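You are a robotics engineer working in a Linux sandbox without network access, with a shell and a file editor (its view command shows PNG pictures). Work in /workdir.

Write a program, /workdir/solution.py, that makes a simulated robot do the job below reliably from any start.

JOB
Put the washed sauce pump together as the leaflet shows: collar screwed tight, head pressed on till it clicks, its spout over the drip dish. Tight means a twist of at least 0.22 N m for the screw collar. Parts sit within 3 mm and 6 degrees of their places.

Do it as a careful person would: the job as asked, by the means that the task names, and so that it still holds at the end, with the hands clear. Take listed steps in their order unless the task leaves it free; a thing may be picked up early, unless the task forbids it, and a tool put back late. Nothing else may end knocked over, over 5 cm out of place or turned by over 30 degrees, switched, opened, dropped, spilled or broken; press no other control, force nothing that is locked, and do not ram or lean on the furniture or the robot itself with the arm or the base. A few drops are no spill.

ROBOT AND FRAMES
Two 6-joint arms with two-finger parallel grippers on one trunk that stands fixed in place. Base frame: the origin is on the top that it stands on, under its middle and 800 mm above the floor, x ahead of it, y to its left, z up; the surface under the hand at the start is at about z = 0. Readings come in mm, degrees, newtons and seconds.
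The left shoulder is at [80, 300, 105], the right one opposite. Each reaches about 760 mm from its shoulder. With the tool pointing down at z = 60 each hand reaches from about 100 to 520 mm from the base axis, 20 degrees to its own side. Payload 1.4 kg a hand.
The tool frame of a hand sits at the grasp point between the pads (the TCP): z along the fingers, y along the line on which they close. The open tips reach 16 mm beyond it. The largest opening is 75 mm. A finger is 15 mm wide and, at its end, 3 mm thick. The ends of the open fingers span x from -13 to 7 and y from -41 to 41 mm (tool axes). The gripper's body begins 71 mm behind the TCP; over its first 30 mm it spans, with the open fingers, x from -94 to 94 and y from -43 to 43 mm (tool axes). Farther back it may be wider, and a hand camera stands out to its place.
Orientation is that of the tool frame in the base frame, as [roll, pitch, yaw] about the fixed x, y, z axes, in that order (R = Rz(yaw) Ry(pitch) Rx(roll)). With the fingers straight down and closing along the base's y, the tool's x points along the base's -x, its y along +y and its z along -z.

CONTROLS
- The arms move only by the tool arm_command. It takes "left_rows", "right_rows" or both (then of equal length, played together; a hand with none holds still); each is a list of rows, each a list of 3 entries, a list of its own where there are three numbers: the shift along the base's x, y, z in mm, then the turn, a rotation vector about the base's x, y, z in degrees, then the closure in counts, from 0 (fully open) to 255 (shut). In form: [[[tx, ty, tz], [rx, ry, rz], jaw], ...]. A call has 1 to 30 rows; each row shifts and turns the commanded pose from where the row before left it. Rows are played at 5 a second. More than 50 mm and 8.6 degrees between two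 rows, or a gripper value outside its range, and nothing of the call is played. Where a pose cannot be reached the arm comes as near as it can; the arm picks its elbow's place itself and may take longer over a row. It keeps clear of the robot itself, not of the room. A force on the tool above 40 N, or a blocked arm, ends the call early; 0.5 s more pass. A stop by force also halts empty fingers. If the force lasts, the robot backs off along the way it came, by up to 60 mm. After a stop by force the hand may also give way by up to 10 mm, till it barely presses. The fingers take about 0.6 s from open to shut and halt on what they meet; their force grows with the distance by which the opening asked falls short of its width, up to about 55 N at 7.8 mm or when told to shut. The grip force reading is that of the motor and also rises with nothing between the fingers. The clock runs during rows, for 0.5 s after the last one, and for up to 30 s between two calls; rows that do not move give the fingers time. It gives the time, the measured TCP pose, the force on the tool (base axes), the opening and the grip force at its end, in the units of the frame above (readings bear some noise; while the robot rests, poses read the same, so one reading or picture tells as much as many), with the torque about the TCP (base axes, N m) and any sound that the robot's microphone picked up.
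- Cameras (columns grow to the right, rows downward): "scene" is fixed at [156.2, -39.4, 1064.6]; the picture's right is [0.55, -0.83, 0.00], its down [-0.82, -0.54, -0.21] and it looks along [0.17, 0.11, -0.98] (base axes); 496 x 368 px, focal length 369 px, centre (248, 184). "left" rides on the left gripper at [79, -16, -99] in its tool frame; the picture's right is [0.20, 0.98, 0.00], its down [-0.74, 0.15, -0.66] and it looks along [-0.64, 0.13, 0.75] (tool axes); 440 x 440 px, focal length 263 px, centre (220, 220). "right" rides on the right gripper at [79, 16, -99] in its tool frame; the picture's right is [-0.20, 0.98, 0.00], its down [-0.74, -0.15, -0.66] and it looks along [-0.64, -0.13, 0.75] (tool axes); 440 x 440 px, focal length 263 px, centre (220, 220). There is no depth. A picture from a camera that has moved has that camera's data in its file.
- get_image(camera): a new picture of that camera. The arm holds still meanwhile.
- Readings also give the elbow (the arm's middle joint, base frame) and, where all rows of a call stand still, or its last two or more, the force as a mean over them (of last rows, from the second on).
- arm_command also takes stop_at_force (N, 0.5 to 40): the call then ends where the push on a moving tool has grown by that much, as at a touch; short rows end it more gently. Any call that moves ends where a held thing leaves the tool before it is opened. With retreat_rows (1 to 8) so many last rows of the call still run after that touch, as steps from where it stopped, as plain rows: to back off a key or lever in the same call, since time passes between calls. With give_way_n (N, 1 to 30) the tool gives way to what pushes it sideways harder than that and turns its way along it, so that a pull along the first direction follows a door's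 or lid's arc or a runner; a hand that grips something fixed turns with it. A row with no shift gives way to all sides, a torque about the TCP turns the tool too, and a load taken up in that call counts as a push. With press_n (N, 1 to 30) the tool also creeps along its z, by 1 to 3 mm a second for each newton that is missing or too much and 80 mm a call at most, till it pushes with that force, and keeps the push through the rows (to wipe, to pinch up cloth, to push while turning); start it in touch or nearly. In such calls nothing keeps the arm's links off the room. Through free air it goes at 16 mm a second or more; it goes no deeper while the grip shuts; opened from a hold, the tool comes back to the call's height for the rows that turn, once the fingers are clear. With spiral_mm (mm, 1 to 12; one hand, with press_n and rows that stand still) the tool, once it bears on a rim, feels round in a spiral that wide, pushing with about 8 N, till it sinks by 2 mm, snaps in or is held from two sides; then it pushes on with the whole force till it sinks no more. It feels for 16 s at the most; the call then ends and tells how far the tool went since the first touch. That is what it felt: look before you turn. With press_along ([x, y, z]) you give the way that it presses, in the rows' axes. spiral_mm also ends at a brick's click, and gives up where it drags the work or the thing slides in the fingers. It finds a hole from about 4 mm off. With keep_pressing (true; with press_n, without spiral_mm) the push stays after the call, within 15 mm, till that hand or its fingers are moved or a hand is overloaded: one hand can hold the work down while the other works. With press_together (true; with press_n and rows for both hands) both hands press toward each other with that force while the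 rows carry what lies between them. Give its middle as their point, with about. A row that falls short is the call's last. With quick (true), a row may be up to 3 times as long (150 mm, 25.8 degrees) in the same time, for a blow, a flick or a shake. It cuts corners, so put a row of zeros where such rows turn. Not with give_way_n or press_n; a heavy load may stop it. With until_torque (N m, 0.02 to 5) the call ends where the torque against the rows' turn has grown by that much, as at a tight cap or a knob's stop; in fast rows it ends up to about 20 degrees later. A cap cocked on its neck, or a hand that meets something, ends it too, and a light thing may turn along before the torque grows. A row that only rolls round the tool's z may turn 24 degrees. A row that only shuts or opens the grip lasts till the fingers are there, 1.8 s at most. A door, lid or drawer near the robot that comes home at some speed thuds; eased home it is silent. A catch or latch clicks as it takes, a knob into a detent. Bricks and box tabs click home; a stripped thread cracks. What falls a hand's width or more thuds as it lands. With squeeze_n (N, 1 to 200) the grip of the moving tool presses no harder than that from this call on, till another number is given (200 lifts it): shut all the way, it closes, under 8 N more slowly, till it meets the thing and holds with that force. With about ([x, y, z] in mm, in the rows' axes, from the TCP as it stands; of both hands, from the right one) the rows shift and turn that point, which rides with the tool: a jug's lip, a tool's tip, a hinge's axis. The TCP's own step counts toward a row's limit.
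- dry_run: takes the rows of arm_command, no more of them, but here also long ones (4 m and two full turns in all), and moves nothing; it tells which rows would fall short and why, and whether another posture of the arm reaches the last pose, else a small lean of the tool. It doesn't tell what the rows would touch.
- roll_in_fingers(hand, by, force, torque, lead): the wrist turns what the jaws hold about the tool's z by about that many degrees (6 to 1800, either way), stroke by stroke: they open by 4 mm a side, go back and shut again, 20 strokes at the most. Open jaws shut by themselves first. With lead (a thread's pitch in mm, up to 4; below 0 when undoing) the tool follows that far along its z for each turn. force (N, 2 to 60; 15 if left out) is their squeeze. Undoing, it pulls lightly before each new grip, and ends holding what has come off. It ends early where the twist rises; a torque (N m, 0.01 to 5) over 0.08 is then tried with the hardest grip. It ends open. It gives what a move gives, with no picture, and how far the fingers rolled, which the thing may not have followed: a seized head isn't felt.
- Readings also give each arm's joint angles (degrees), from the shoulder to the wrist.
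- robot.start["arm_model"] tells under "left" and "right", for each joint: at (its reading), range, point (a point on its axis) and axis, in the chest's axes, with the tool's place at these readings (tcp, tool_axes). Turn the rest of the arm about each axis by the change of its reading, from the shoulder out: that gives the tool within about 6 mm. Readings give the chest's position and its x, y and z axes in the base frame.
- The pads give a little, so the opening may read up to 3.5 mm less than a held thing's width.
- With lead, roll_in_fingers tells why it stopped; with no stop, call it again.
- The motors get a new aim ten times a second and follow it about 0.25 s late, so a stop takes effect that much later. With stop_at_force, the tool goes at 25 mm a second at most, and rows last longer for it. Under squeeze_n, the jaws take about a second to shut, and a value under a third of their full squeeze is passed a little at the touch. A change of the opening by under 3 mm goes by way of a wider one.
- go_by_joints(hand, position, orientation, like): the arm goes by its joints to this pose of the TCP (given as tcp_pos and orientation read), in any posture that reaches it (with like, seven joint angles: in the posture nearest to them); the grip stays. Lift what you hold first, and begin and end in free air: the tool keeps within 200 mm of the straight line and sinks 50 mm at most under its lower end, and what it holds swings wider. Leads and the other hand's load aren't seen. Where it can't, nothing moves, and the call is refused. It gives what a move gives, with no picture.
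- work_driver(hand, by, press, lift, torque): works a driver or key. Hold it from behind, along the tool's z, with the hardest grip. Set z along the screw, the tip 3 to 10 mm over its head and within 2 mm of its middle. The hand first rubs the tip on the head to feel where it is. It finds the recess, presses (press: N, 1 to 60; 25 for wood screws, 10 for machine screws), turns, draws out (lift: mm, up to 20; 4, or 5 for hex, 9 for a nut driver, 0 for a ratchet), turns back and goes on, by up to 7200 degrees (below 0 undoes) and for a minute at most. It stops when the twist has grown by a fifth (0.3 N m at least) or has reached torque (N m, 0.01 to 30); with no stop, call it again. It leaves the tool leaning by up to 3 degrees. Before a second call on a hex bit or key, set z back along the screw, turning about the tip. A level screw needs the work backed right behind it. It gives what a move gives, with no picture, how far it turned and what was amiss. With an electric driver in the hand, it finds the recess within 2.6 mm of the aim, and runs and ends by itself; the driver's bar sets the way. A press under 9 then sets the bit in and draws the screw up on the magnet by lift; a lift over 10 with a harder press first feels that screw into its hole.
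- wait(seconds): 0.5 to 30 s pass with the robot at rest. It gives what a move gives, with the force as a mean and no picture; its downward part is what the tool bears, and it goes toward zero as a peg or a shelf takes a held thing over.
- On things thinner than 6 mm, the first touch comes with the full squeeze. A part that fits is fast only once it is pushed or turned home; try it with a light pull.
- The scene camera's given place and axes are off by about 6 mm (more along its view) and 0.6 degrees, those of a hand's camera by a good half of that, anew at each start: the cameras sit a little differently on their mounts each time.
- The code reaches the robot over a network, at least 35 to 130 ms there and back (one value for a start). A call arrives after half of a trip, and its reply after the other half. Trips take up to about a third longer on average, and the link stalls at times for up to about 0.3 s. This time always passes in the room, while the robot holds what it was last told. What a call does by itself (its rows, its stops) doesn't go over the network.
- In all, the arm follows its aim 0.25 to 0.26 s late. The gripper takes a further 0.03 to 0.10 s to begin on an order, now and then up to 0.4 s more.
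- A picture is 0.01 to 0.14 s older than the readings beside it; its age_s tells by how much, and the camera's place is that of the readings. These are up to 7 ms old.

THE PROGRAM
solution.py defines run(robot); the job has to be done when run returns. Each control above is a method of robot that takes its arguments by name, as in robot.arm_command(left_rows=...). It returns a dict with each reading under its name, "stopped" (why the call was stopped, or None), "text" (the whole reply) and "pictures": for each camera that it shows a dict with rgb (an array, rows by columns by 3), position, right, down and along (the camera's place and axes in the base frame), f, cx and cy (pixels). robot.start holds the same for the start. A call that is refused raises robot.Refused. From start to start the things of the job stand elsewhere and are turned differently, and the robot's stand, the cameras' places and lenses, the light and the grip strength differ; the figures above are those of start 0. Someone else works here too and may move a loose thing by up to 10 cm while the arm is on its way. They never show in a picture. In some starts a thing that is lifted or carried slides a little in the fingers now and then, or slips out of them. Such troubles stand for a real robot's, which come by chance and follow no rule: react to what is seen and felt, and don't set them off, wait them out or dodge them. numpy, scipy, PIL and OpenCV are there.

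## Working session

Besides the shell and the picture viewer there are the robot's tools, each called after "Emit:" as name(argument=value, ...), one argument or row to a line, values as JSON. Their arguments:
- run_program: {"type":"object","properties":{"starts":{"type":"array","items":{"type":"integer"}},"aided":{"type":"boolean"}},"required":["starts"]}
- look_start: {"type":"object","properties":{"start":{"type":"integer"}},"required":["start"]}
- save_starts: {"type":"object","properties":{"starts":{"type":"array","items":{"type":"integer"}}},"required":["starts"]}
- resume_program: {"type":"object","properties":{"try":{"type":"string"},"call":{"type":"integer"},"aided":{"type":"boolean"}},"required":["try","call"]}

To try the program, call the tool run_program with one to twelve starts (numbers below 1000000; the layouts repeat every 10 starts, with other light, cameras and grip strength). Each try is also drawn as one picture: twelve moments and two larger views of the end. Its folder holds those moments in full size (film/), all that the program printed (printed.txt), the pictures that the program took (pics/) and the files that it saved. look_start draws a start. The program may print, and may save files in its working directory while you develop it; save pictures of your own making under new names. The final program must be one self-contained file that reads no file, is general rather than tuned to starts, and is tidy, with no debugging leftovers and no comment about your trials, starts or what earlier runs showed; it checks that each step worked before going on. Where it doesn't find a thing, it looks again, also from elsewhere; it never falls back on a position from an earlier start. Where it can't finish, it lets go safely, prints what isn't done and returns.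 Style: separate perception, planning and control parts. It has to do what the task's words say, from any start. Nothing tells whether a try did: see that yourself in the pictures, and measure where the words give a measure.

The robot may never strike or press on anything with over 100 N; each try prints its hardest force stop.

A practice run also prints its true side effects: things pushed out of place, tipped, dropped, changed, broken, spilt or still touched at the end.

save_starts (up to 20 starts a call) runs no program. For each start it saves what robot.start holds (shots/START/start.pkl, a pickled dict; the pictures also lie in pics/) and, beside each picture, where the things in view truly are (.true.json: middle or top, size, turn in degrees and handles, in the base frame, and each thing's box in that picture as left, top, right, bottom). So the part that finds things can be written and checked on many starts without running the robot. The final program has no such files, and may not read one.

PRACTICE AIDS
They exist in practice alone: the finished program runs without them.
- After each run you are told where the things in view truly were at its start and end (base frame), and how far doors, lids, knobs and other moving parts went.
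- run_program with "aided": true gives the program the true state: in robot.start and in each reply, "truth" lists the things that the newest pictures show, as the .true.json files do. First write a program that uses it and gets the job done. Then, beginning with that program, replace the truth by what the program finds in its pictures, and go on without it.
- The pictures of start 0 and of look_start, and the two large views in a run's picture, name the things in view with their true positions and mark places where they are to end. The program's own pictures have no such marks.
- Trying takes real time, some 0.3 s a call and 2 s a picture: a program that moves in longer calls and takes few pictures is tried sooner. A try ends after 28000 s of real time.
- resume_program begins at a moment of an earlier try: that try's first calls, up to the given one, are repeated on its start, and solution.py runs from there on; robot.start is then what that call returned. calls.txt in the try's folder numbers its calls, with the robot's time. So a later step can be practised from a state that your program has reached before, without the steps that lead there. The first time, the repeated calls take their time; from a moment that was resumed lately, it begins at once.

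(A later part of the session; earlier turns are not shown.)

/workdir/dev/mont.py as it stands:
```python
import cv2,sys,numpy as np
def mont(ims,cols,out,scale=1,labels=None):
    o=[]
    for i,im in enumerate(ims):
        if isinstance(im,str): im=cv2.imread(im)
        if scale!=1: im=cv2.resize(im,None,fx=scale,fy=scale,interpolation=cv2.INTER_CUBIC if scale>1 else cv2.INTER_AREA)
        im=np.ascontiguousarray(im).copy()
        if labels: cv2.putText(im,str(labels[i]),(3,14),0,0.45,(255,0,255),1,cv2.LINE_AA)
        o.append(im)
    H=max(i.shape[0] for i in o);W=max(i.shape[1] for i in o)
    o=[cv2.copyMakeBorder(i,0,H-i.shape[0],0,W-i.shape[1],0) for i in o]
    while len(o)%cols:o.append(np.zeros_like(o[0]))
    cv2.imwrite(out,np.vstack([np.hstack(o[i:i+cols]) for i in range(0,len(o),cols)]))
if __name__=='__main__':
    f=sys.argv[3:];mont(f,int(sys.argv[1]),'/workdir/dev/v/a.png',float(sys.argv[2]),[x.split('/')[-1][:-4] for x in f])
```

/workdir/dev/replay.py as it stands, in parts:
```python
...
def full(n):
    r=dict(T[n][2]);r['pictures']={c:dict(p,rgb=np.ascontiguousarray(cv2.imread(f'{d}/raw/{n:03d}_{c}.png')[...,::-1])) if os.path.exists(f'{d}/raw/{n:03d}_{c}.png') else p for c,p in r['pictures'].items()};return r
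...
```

```bash
cd /workdir; for s in 120 121 122 123 124 125 126 127 128 129; do echo "$s: $(cat runs/033_start$s/printed.txt | head -5)"; done; cat dev/ends.py; python dev/ends.py <<EOF
120 313 -144 97 -98 345 -150 152 81 262 -135 65 82 345 -151 165 -170 312 -149 216 -99
121 232 -110 96 22 220 -83 153 22 253 -157 62 22 220 -84 165 50 234 -117 216 23
122 340 -125 98 -128 365 -147 153 -129 300 -93 68 52 365 -148 165 136 339 -130 219 -128
123 355 -119 98 -25 368 -90 154 155 333 -165 66 -25 368 -90 166 -19 354 -120 218 -25
124 313 -106 98 174 311 -139 153 174 319 -55 67 174 311 -139 166 97 316 -108 219 174
126 252 -130 98 -90 284 -131 154 -90 201 -130 66 90 284 -131 166 -94 251 -131 217 -90
127 340 -168 98 -142 358 -196 153 -142 308 -126 68 39 358 -197 165 159 335 -174 218 -141
128 255 -137 98 -88 287 -137 154 -89 203 -140 66 -89 287 -137 166 -42 254 -138 218 -88
129 232 -123 98 -94 263 -125 154 -95 180 -119 66 86 263 -125 166 -5 229 -123 218 -95
EOF
ls runs/033_start125; head -c 1500 runs/033_start125/calls.txt; grep -ciE "snap|click" runs/033_start*/calls.txt
```

```text
120: 
121: 
122: 
123: 
124: 
125: 
126: 
127: 
128: 
129: 
"""ends.py: reads 'start stand(x y z yaw) lid piston dish collar head' lines and prints offsets in the stand's frame."""
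import sys,numpy as np
for l in sys.stdin:
    v=[float(x) for x in l.split()];s,(st,lid,dish,col,head)=v[0],np.reshape(v[1:],(5,4));a=np.radians(st[3]);R=np.array([[np.cos(a),-np.sin(a),0],[np.sin(a),np.cos(a),0],[0,0,1]])
    f=lambda p,q,o:np.round((p[:3]-q[:3])@R-o,1)
    print(int(s),'lid',f(lid,st,(0,32,56)),'dish',f(dish,st,(0,-52.4,-32)),'collar',f(col,lid,(0,0,12)),'head',f(head,lid,(0,-33.5,65)),'turn',(head[3]-st[3]+180)%360-180)
120 lid [ 1.5  0.5 -1. ] dish [-1.8  0.6  0. ] collar [1.  0.1 1. ] head [ 3.6  0.7 -1. ] turn -1.0
121 lid [-1.  -2.5  1. ] dish [ 1.9  1.  -2. ] collar [-0.4 -0.9  0. ] head [ 0.2 -3.3 -2. ] turn 1.0
122 lid [ 1.9  1.2 -1. ] dish [-0.6  1.2  2. ] collar [0.8 0.6 0. ] head [2.6 2.5 1. ] turn 0.0
123 lid [-0.5 -0.2  0. ] dish [-0.5  1.4  0. ] collar [0. 0. 0.] head [-0.   0.4 -1. ] turn 0.0
124 lid [-1.5  1.  -1. ] dish [-0.6  1.1  1. ] collar [0. 0. 1.] head [-1.7  2.1  1. ] turn 0.0
126 lid [1. 0. 0.] dish [-0.   1.4  0. ] collar [0. 0. 0.] head [-0.   0.5 -2. ] turn 0.0
127 lid [ 3.1  1.1 -1. ] dish [-0.6 -0.4  2. ] collar [0.6 0.8 0. ] head [4.6 2.  0. ] turn 1.0
128 lid [ 1.1 -0.   0. ] dish [1.2 0.3 0. ] collar [0. 0. 0.] head [-0.2  0.5 -1. ] turn 0.0
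129 lid [-0.2 -0.9  0. ] dish [-0.4  0.2  0. ] collar [0. 0. 0.] head [ 0.4 -0.6 -1. ] turn -1.0
calls.txt
film
film.png
pics
printed.txt
solution.py
1 5.2 s arm_command
2 10.2 s arm_command
3 10.2 s get_image
4 14.1 s arm_command
5 14.1 s get_image
6 19.8 s arm_command
7 19.9 s get_image
8 26.6 s arm_command
9 28.2 s arm_command
10 28.3 s get_image
11 30.9 s arm_command
12 30.9 s get_image
13 36.2 s arm_command
14 36.2 s get_image
15 40.2 s arm_command
16 40.3 s get_image
17 43.1 s arm_command
18 43.2 s get_image
19 45.8 s arm_command
20 45.9 s get_image
21 52.6 s arm_command
22 54.0 s arm_command
23 54.0 s get_image
24 56.6 s arm_command
25 56.7 s get_image
26 61.5 s arm_command
27 64.1 s arm_command
28 64.2 s get_image
29 67.3 s arm_command
30 67.4 s get_image
31 69.6 s arm_command
32 69.7 s get_image
33 73.9 s arm_command
34 74.0 s get_image
35 77.0 s arm_command
36 77.1 s get_image
37 81.2 s arm_command
38 81.3 s get_image
39 86.5 s arm_command
40 86.6 s get_image
41 88.6 s arm_command
42 88.7 s get_image
43 123.1 s arm_command
44 123.2 s get_image
45 131.5 s arm_command
46 135.8 s arm_command
47 135.9 s get_image
48 139.4 s arm_command
49 139.5 s get_image
50 142.2 s arm_command
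51 148.8 s arm_command
52 151.6 s arm_command
53 151.6 s get_image
54 156.1 s arm_command
55 159.1 s arm_command
56 159.2 s get_image
57 162.1 s arm_command
58 164.8 s arm_command
59 167.4 s arm_command
60 169.2 s arm_command
61 172.6 s arm_command
62 172.8 s get_image
63 177.3 s arm_command
64 182.9 s arm_command
65 183.0 s get_image
66 186.5 s arm_command
67 186.6 s get_image
68 189.3 s arm_command
69 191.1 s arm_command
70 197.7 s arm_commruns/033_start120/calls.txt:0
runs/033_start121/calls.txt:0
runs/033_start122/calls.txt:0
runs/033_start123/calls.txt:0
runs/033_start124/calls.txt:0
runs/033_start125/calls.txt:0
runs/033_start126/calls.txt:0
runs/033_start127/calls.txt:0
runs/033_start128/calls.txt:0
runs/033_start129/calls.txt:0
```

View /workdir/runs/033_start125/film.png

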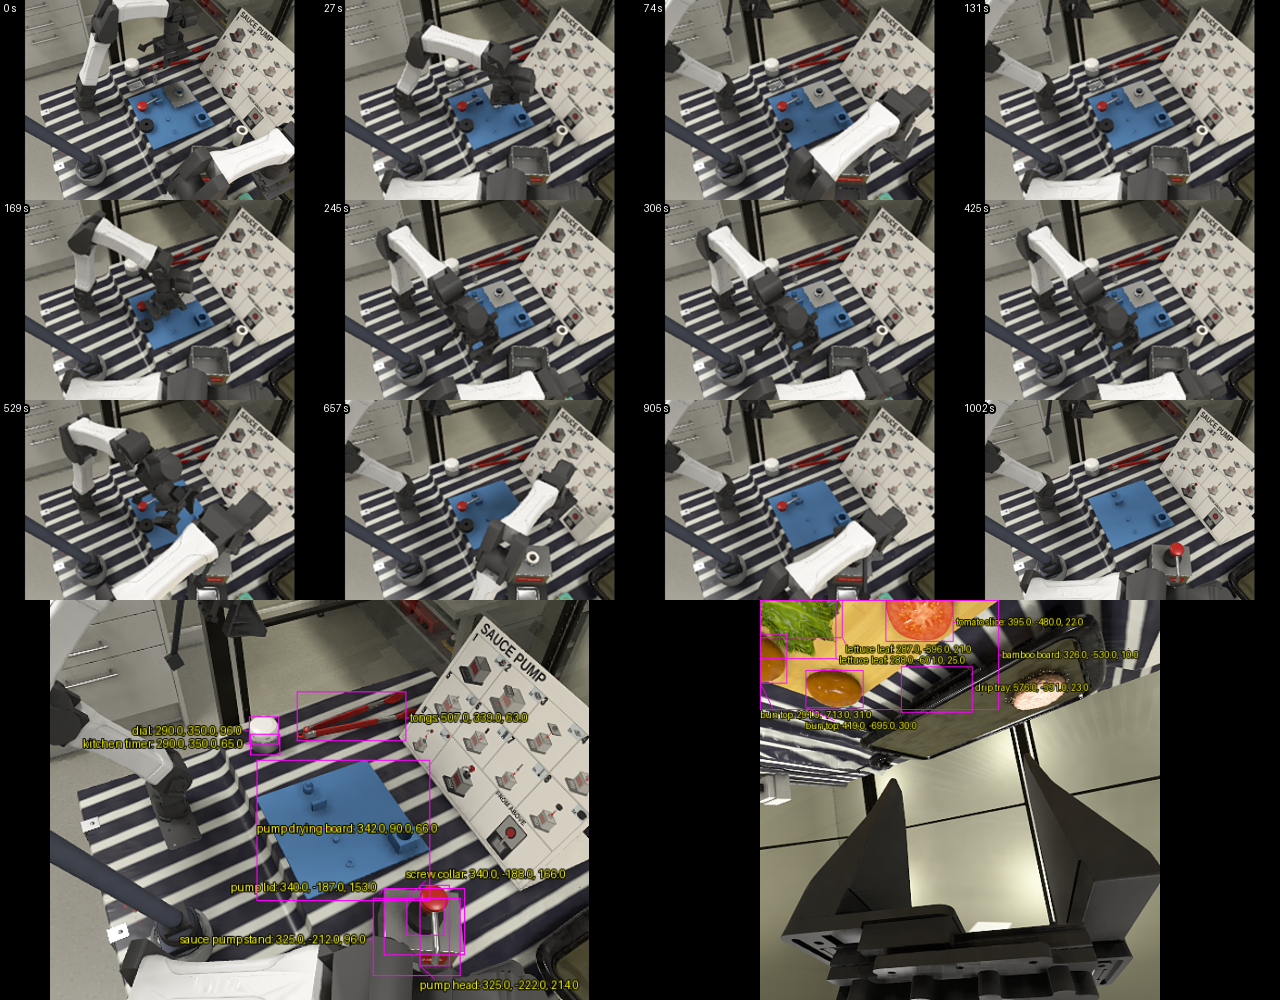

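```bash
cd /workdir; ls runs/033_start125/pics | grep png | tr '\n' ' ' | cut -c1-3000; cat dev/pv.py
```

```text
000_left.png 000_right.png 000_scene.png 004_scene.png 006_left.png 009_left.png 013_left.png 015_left.png 018_left.png 020_left.png 023_left.png 025_left.png 029_left.png 031_left.png 035_right.png 038_right.png 040_right.png 043_right.png 045_right.png 048_right.png 051_right.png 053_right.png 056_right.png 060_left.png 063_left.png 068_left.png 072_left.png 079_left.png 083_right.png 085_right.png 091_right.png 095_right.png 096_left.png 098_right.png 099_left.png 107_right.png 109_left.png 111_right.png 112_left.png 120_right.png 121_left.png 123_right.png 124_left.png 132_right.png 133_left.png 135_right.png 136_left.png 144_right.png 145_left.png 148_right.png 149_left.png 156_right.png 157_left.png 160_right.png 161_left.png 168_right.png 169_left.png 172_right.png 173_left.png 180_right.png 181_left.png 184_right.png 185_left.png 192_right.png 193_left.png 195_right.png 196_left.png 204_right.png 205_left.png 207_right.png 208_left.png 216_right.png 217_left.png 219_right.png 220_left.png 229_right.png 230_left.png 232_right.png 233_left.png 241_right.png 242_left.png 244_right.png 245_left.png 250_right.png 251_left.png 255_right.png 256_left.png 259_left.png 261_left.png 265_left.png 269_left.png 270_right.png 272_left.png 273_right.png 279_left.png 280_right.png 284_left.png 285_right.png 288_right.png 290_right.png 294_right.png 298_right.png 299_left.png 301_right.png 302_left.png 307_right.png 308_left.png 311_right.png 312_left.png 316_right.png 318_right.png 322_right.png 325_right.png 326_left.png 328_right.png 329_left.png 334_right.png 335_left.png 340_left.png 342_left.png 346_left.png 350_left.png 351_right.png 353_left.png 354_right.png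 359_left.png 360_right.png 365_right.png 368_right.png 374_right.png 377_right.png 378_left.png 380_right.png 381_left.png 387_right.png 388_left.png 391_right.png 392_left.png 395_right.png 397_right.png 402_right.png 406_right.png 407_left.png 409_right.png 410_left.png 415_right.png 416_left.png 419_right.png 420_left.png 423_right.png 429_right.png 435_right.png 441_right.png 448_right.png 454_right.png 460_right.png 466_right.png 473_right.png 479_right.png 485_right.png 492_right.png 500_right.png 502_right.png 504_right.png 508_right.png 512_right.png 513_left.png 515_right.png 516_left.png 524_right.png 525_left.png 528_right.png 529_left.png 532_right.png 535_left.png 
"""pv.py RUN cols scale x0,y0,x1,y1 n...: crops of a plain run's pictures."""
import cv2,glob,sys
from mont import mont
run,cols,k,box=sys.argv[1],int(sys.argv[2]),float(sys.argv[3]),eval(sys.argv[4]);I=[];L=[]
for n in sys.argv[5:]:
    f=glob.glob(f'/workdir/runs/{run}/pics/{int(n):03d}_*.png')[0];im=cv2.imread(f)[box[1]:box[3],box[0]:box[2]]
    I.append(cv2.resize(im,None,fx=k,fy=k,interpolation=cv2.INTER_CUBIC));L.append(f.split('/')[-1][:5])
mont(I,cols,'/workdir/dev/v/a.png',1,L)
```

```bash
cd /workdir/dev; python pv.py 033_start125 4 0.8 0,0,440,440 95 96 109 112 133 181 245 251 256 259 265 269 270 273 532 535
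```

```text
(no output)
```

View /workdir/dev/v/a.png

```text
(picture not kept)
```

```bash
cd /workdir/dev; cmp ../solution.py ../runs/033_start125/solution.py && echo same; python pv.py 033_start125 4 1.3 30,0,330,260 95 107 120 144 192 229 250 255 270 285 325 354 377 406 415 512
```

```text
same
```

View /workdir/dev/v/a.png

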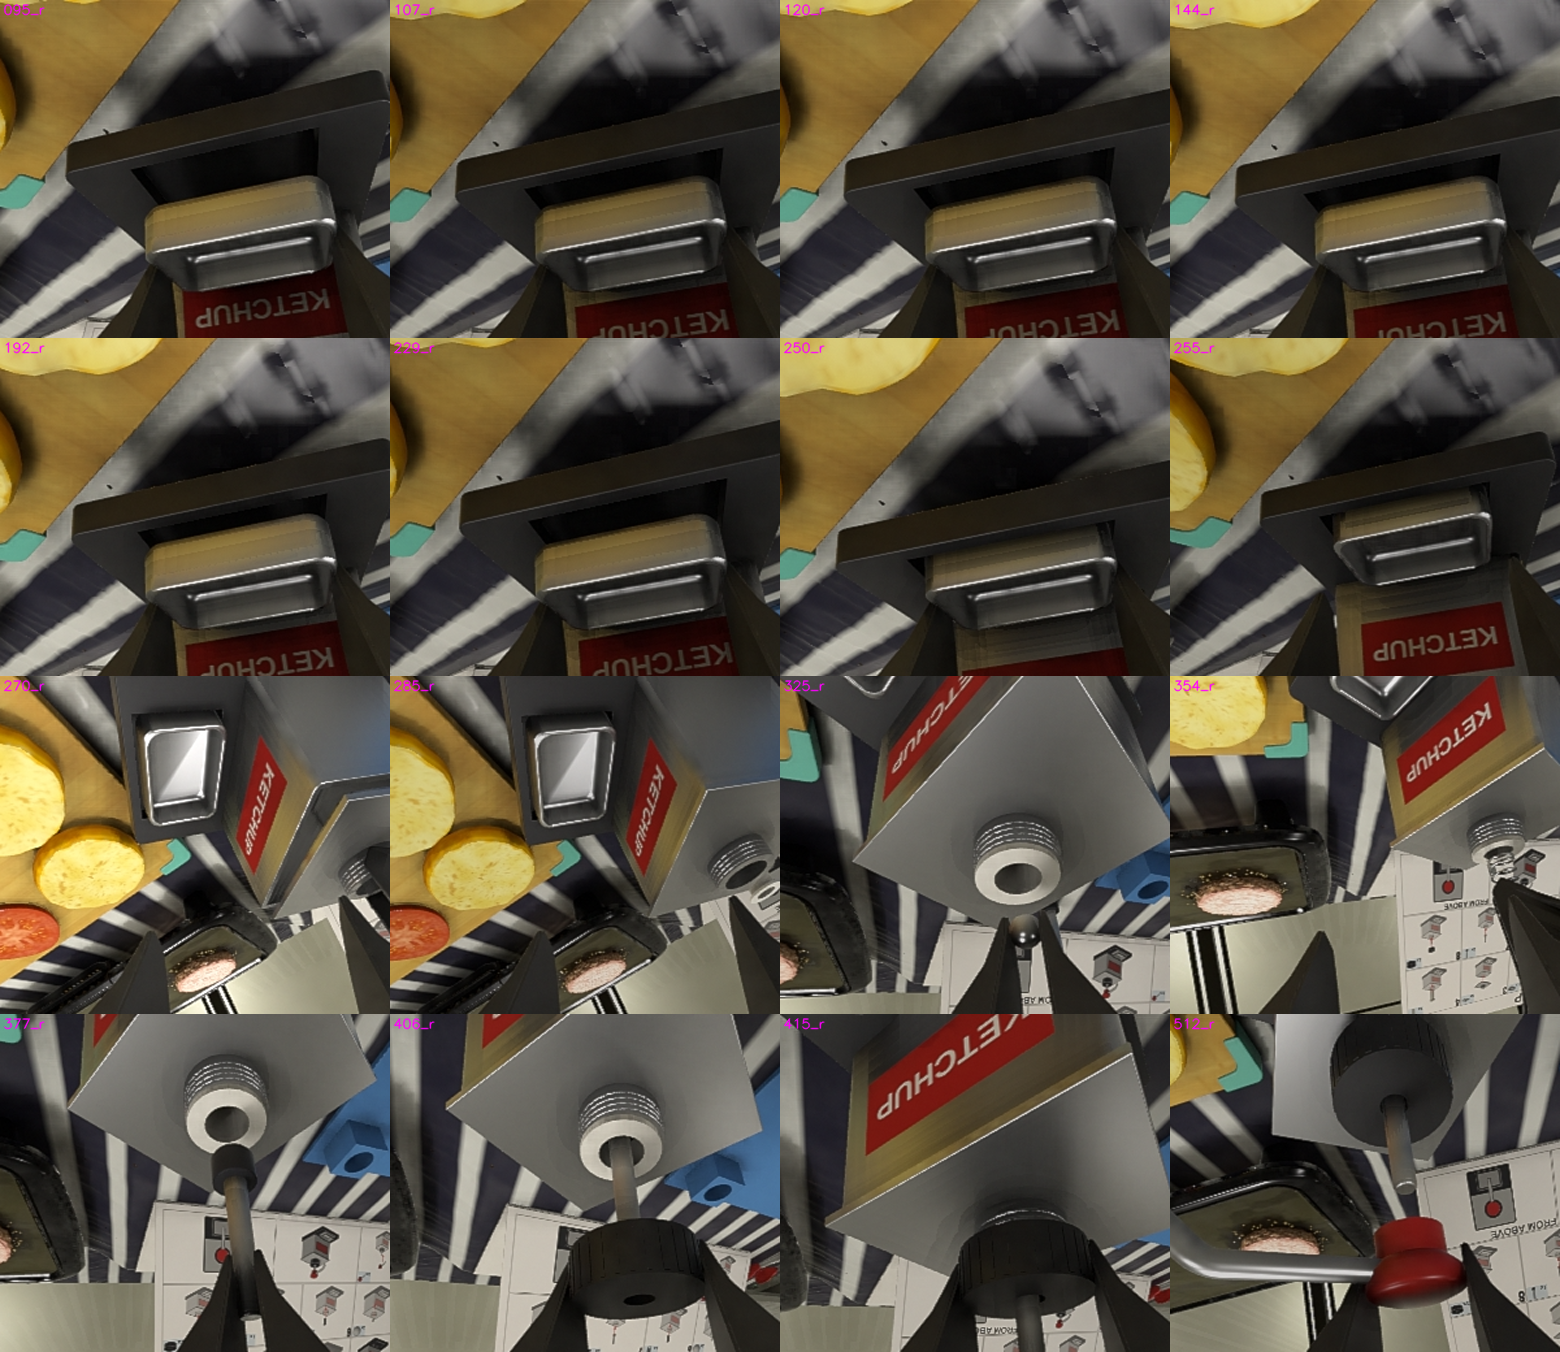

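```bash
cd /workdir/dev; cat > strip.py <<'EOF'
"""strip.py RUN first last cols size: all hand pictures of a plain run in a range, small."""
import cv2,glob,sys,os
from mont import mont
run,a,b,cols,sz=sys.argv[1],*map(int,sys.argv[2:6]);I=[];L=[]
for f in sorted(glob.glob(f'/workdir/runs/{run}/pics/*.png')):
    n=int(os.path.basename(f)[:3])
    if a<=n<=b:
        im=cv2.imread(f)
        im=im[40:330,75:365] if 'scene' not in f else im[:,64:432]
        I.append(cv2.resize(im,(sz,sz),interpolation=cv2.INTER_AREA));L.append(os.path.basename(f)[:5])
print(len(I));mont(I,cols,sys.argv[6] if len(sys.argv)>6 else '/workdir/dev/v/a.png',1,L)
EOF
python strip.py 033_start126 55 480 14 135
```

```text
128
```

View /workdir/dev/v/a.png

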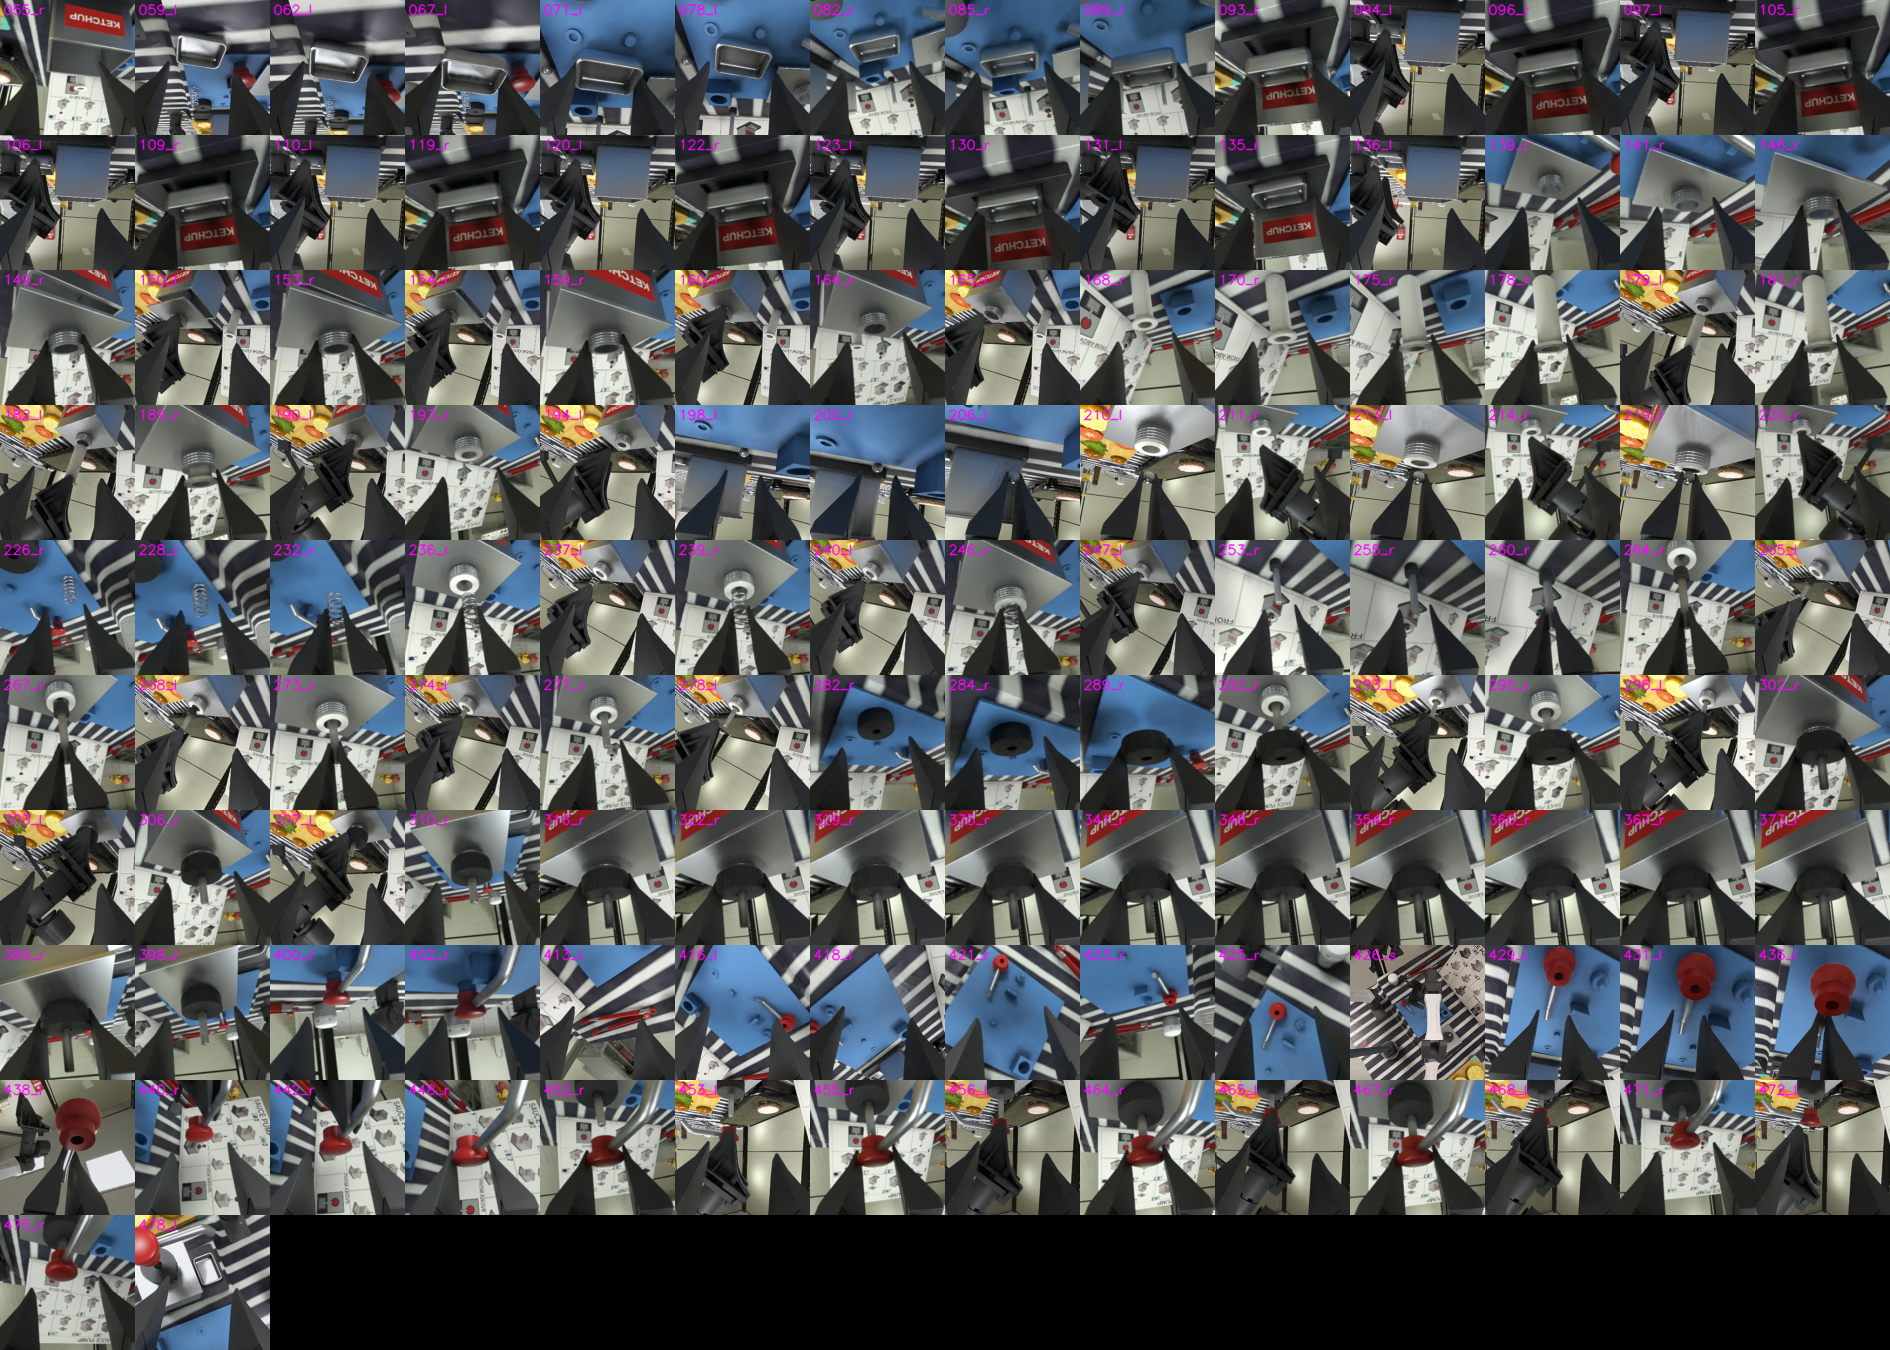

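```bash
cd /workdir/dev; for s in 120 121 122 123 124 127 128 129; do python strip.py 033_start$s 55 480 18 108 v/s$s.png; done; python - <<'EOF'
import cv2,numpy as np
for k,(a,b) in enumerate(((120,121),(122,123),(124,127),(128,129))):
    A,B=[cv2.imread(f'v/s{s}.png') for s in (a,b)]
    cv2.imwrite(f'v/p{k}.png',np.vstack([A,np.full((12,A.shape[1],3),255,np.uint8),B]))
EOF
```

```text
107
106
104
103
99
118
99
105
```

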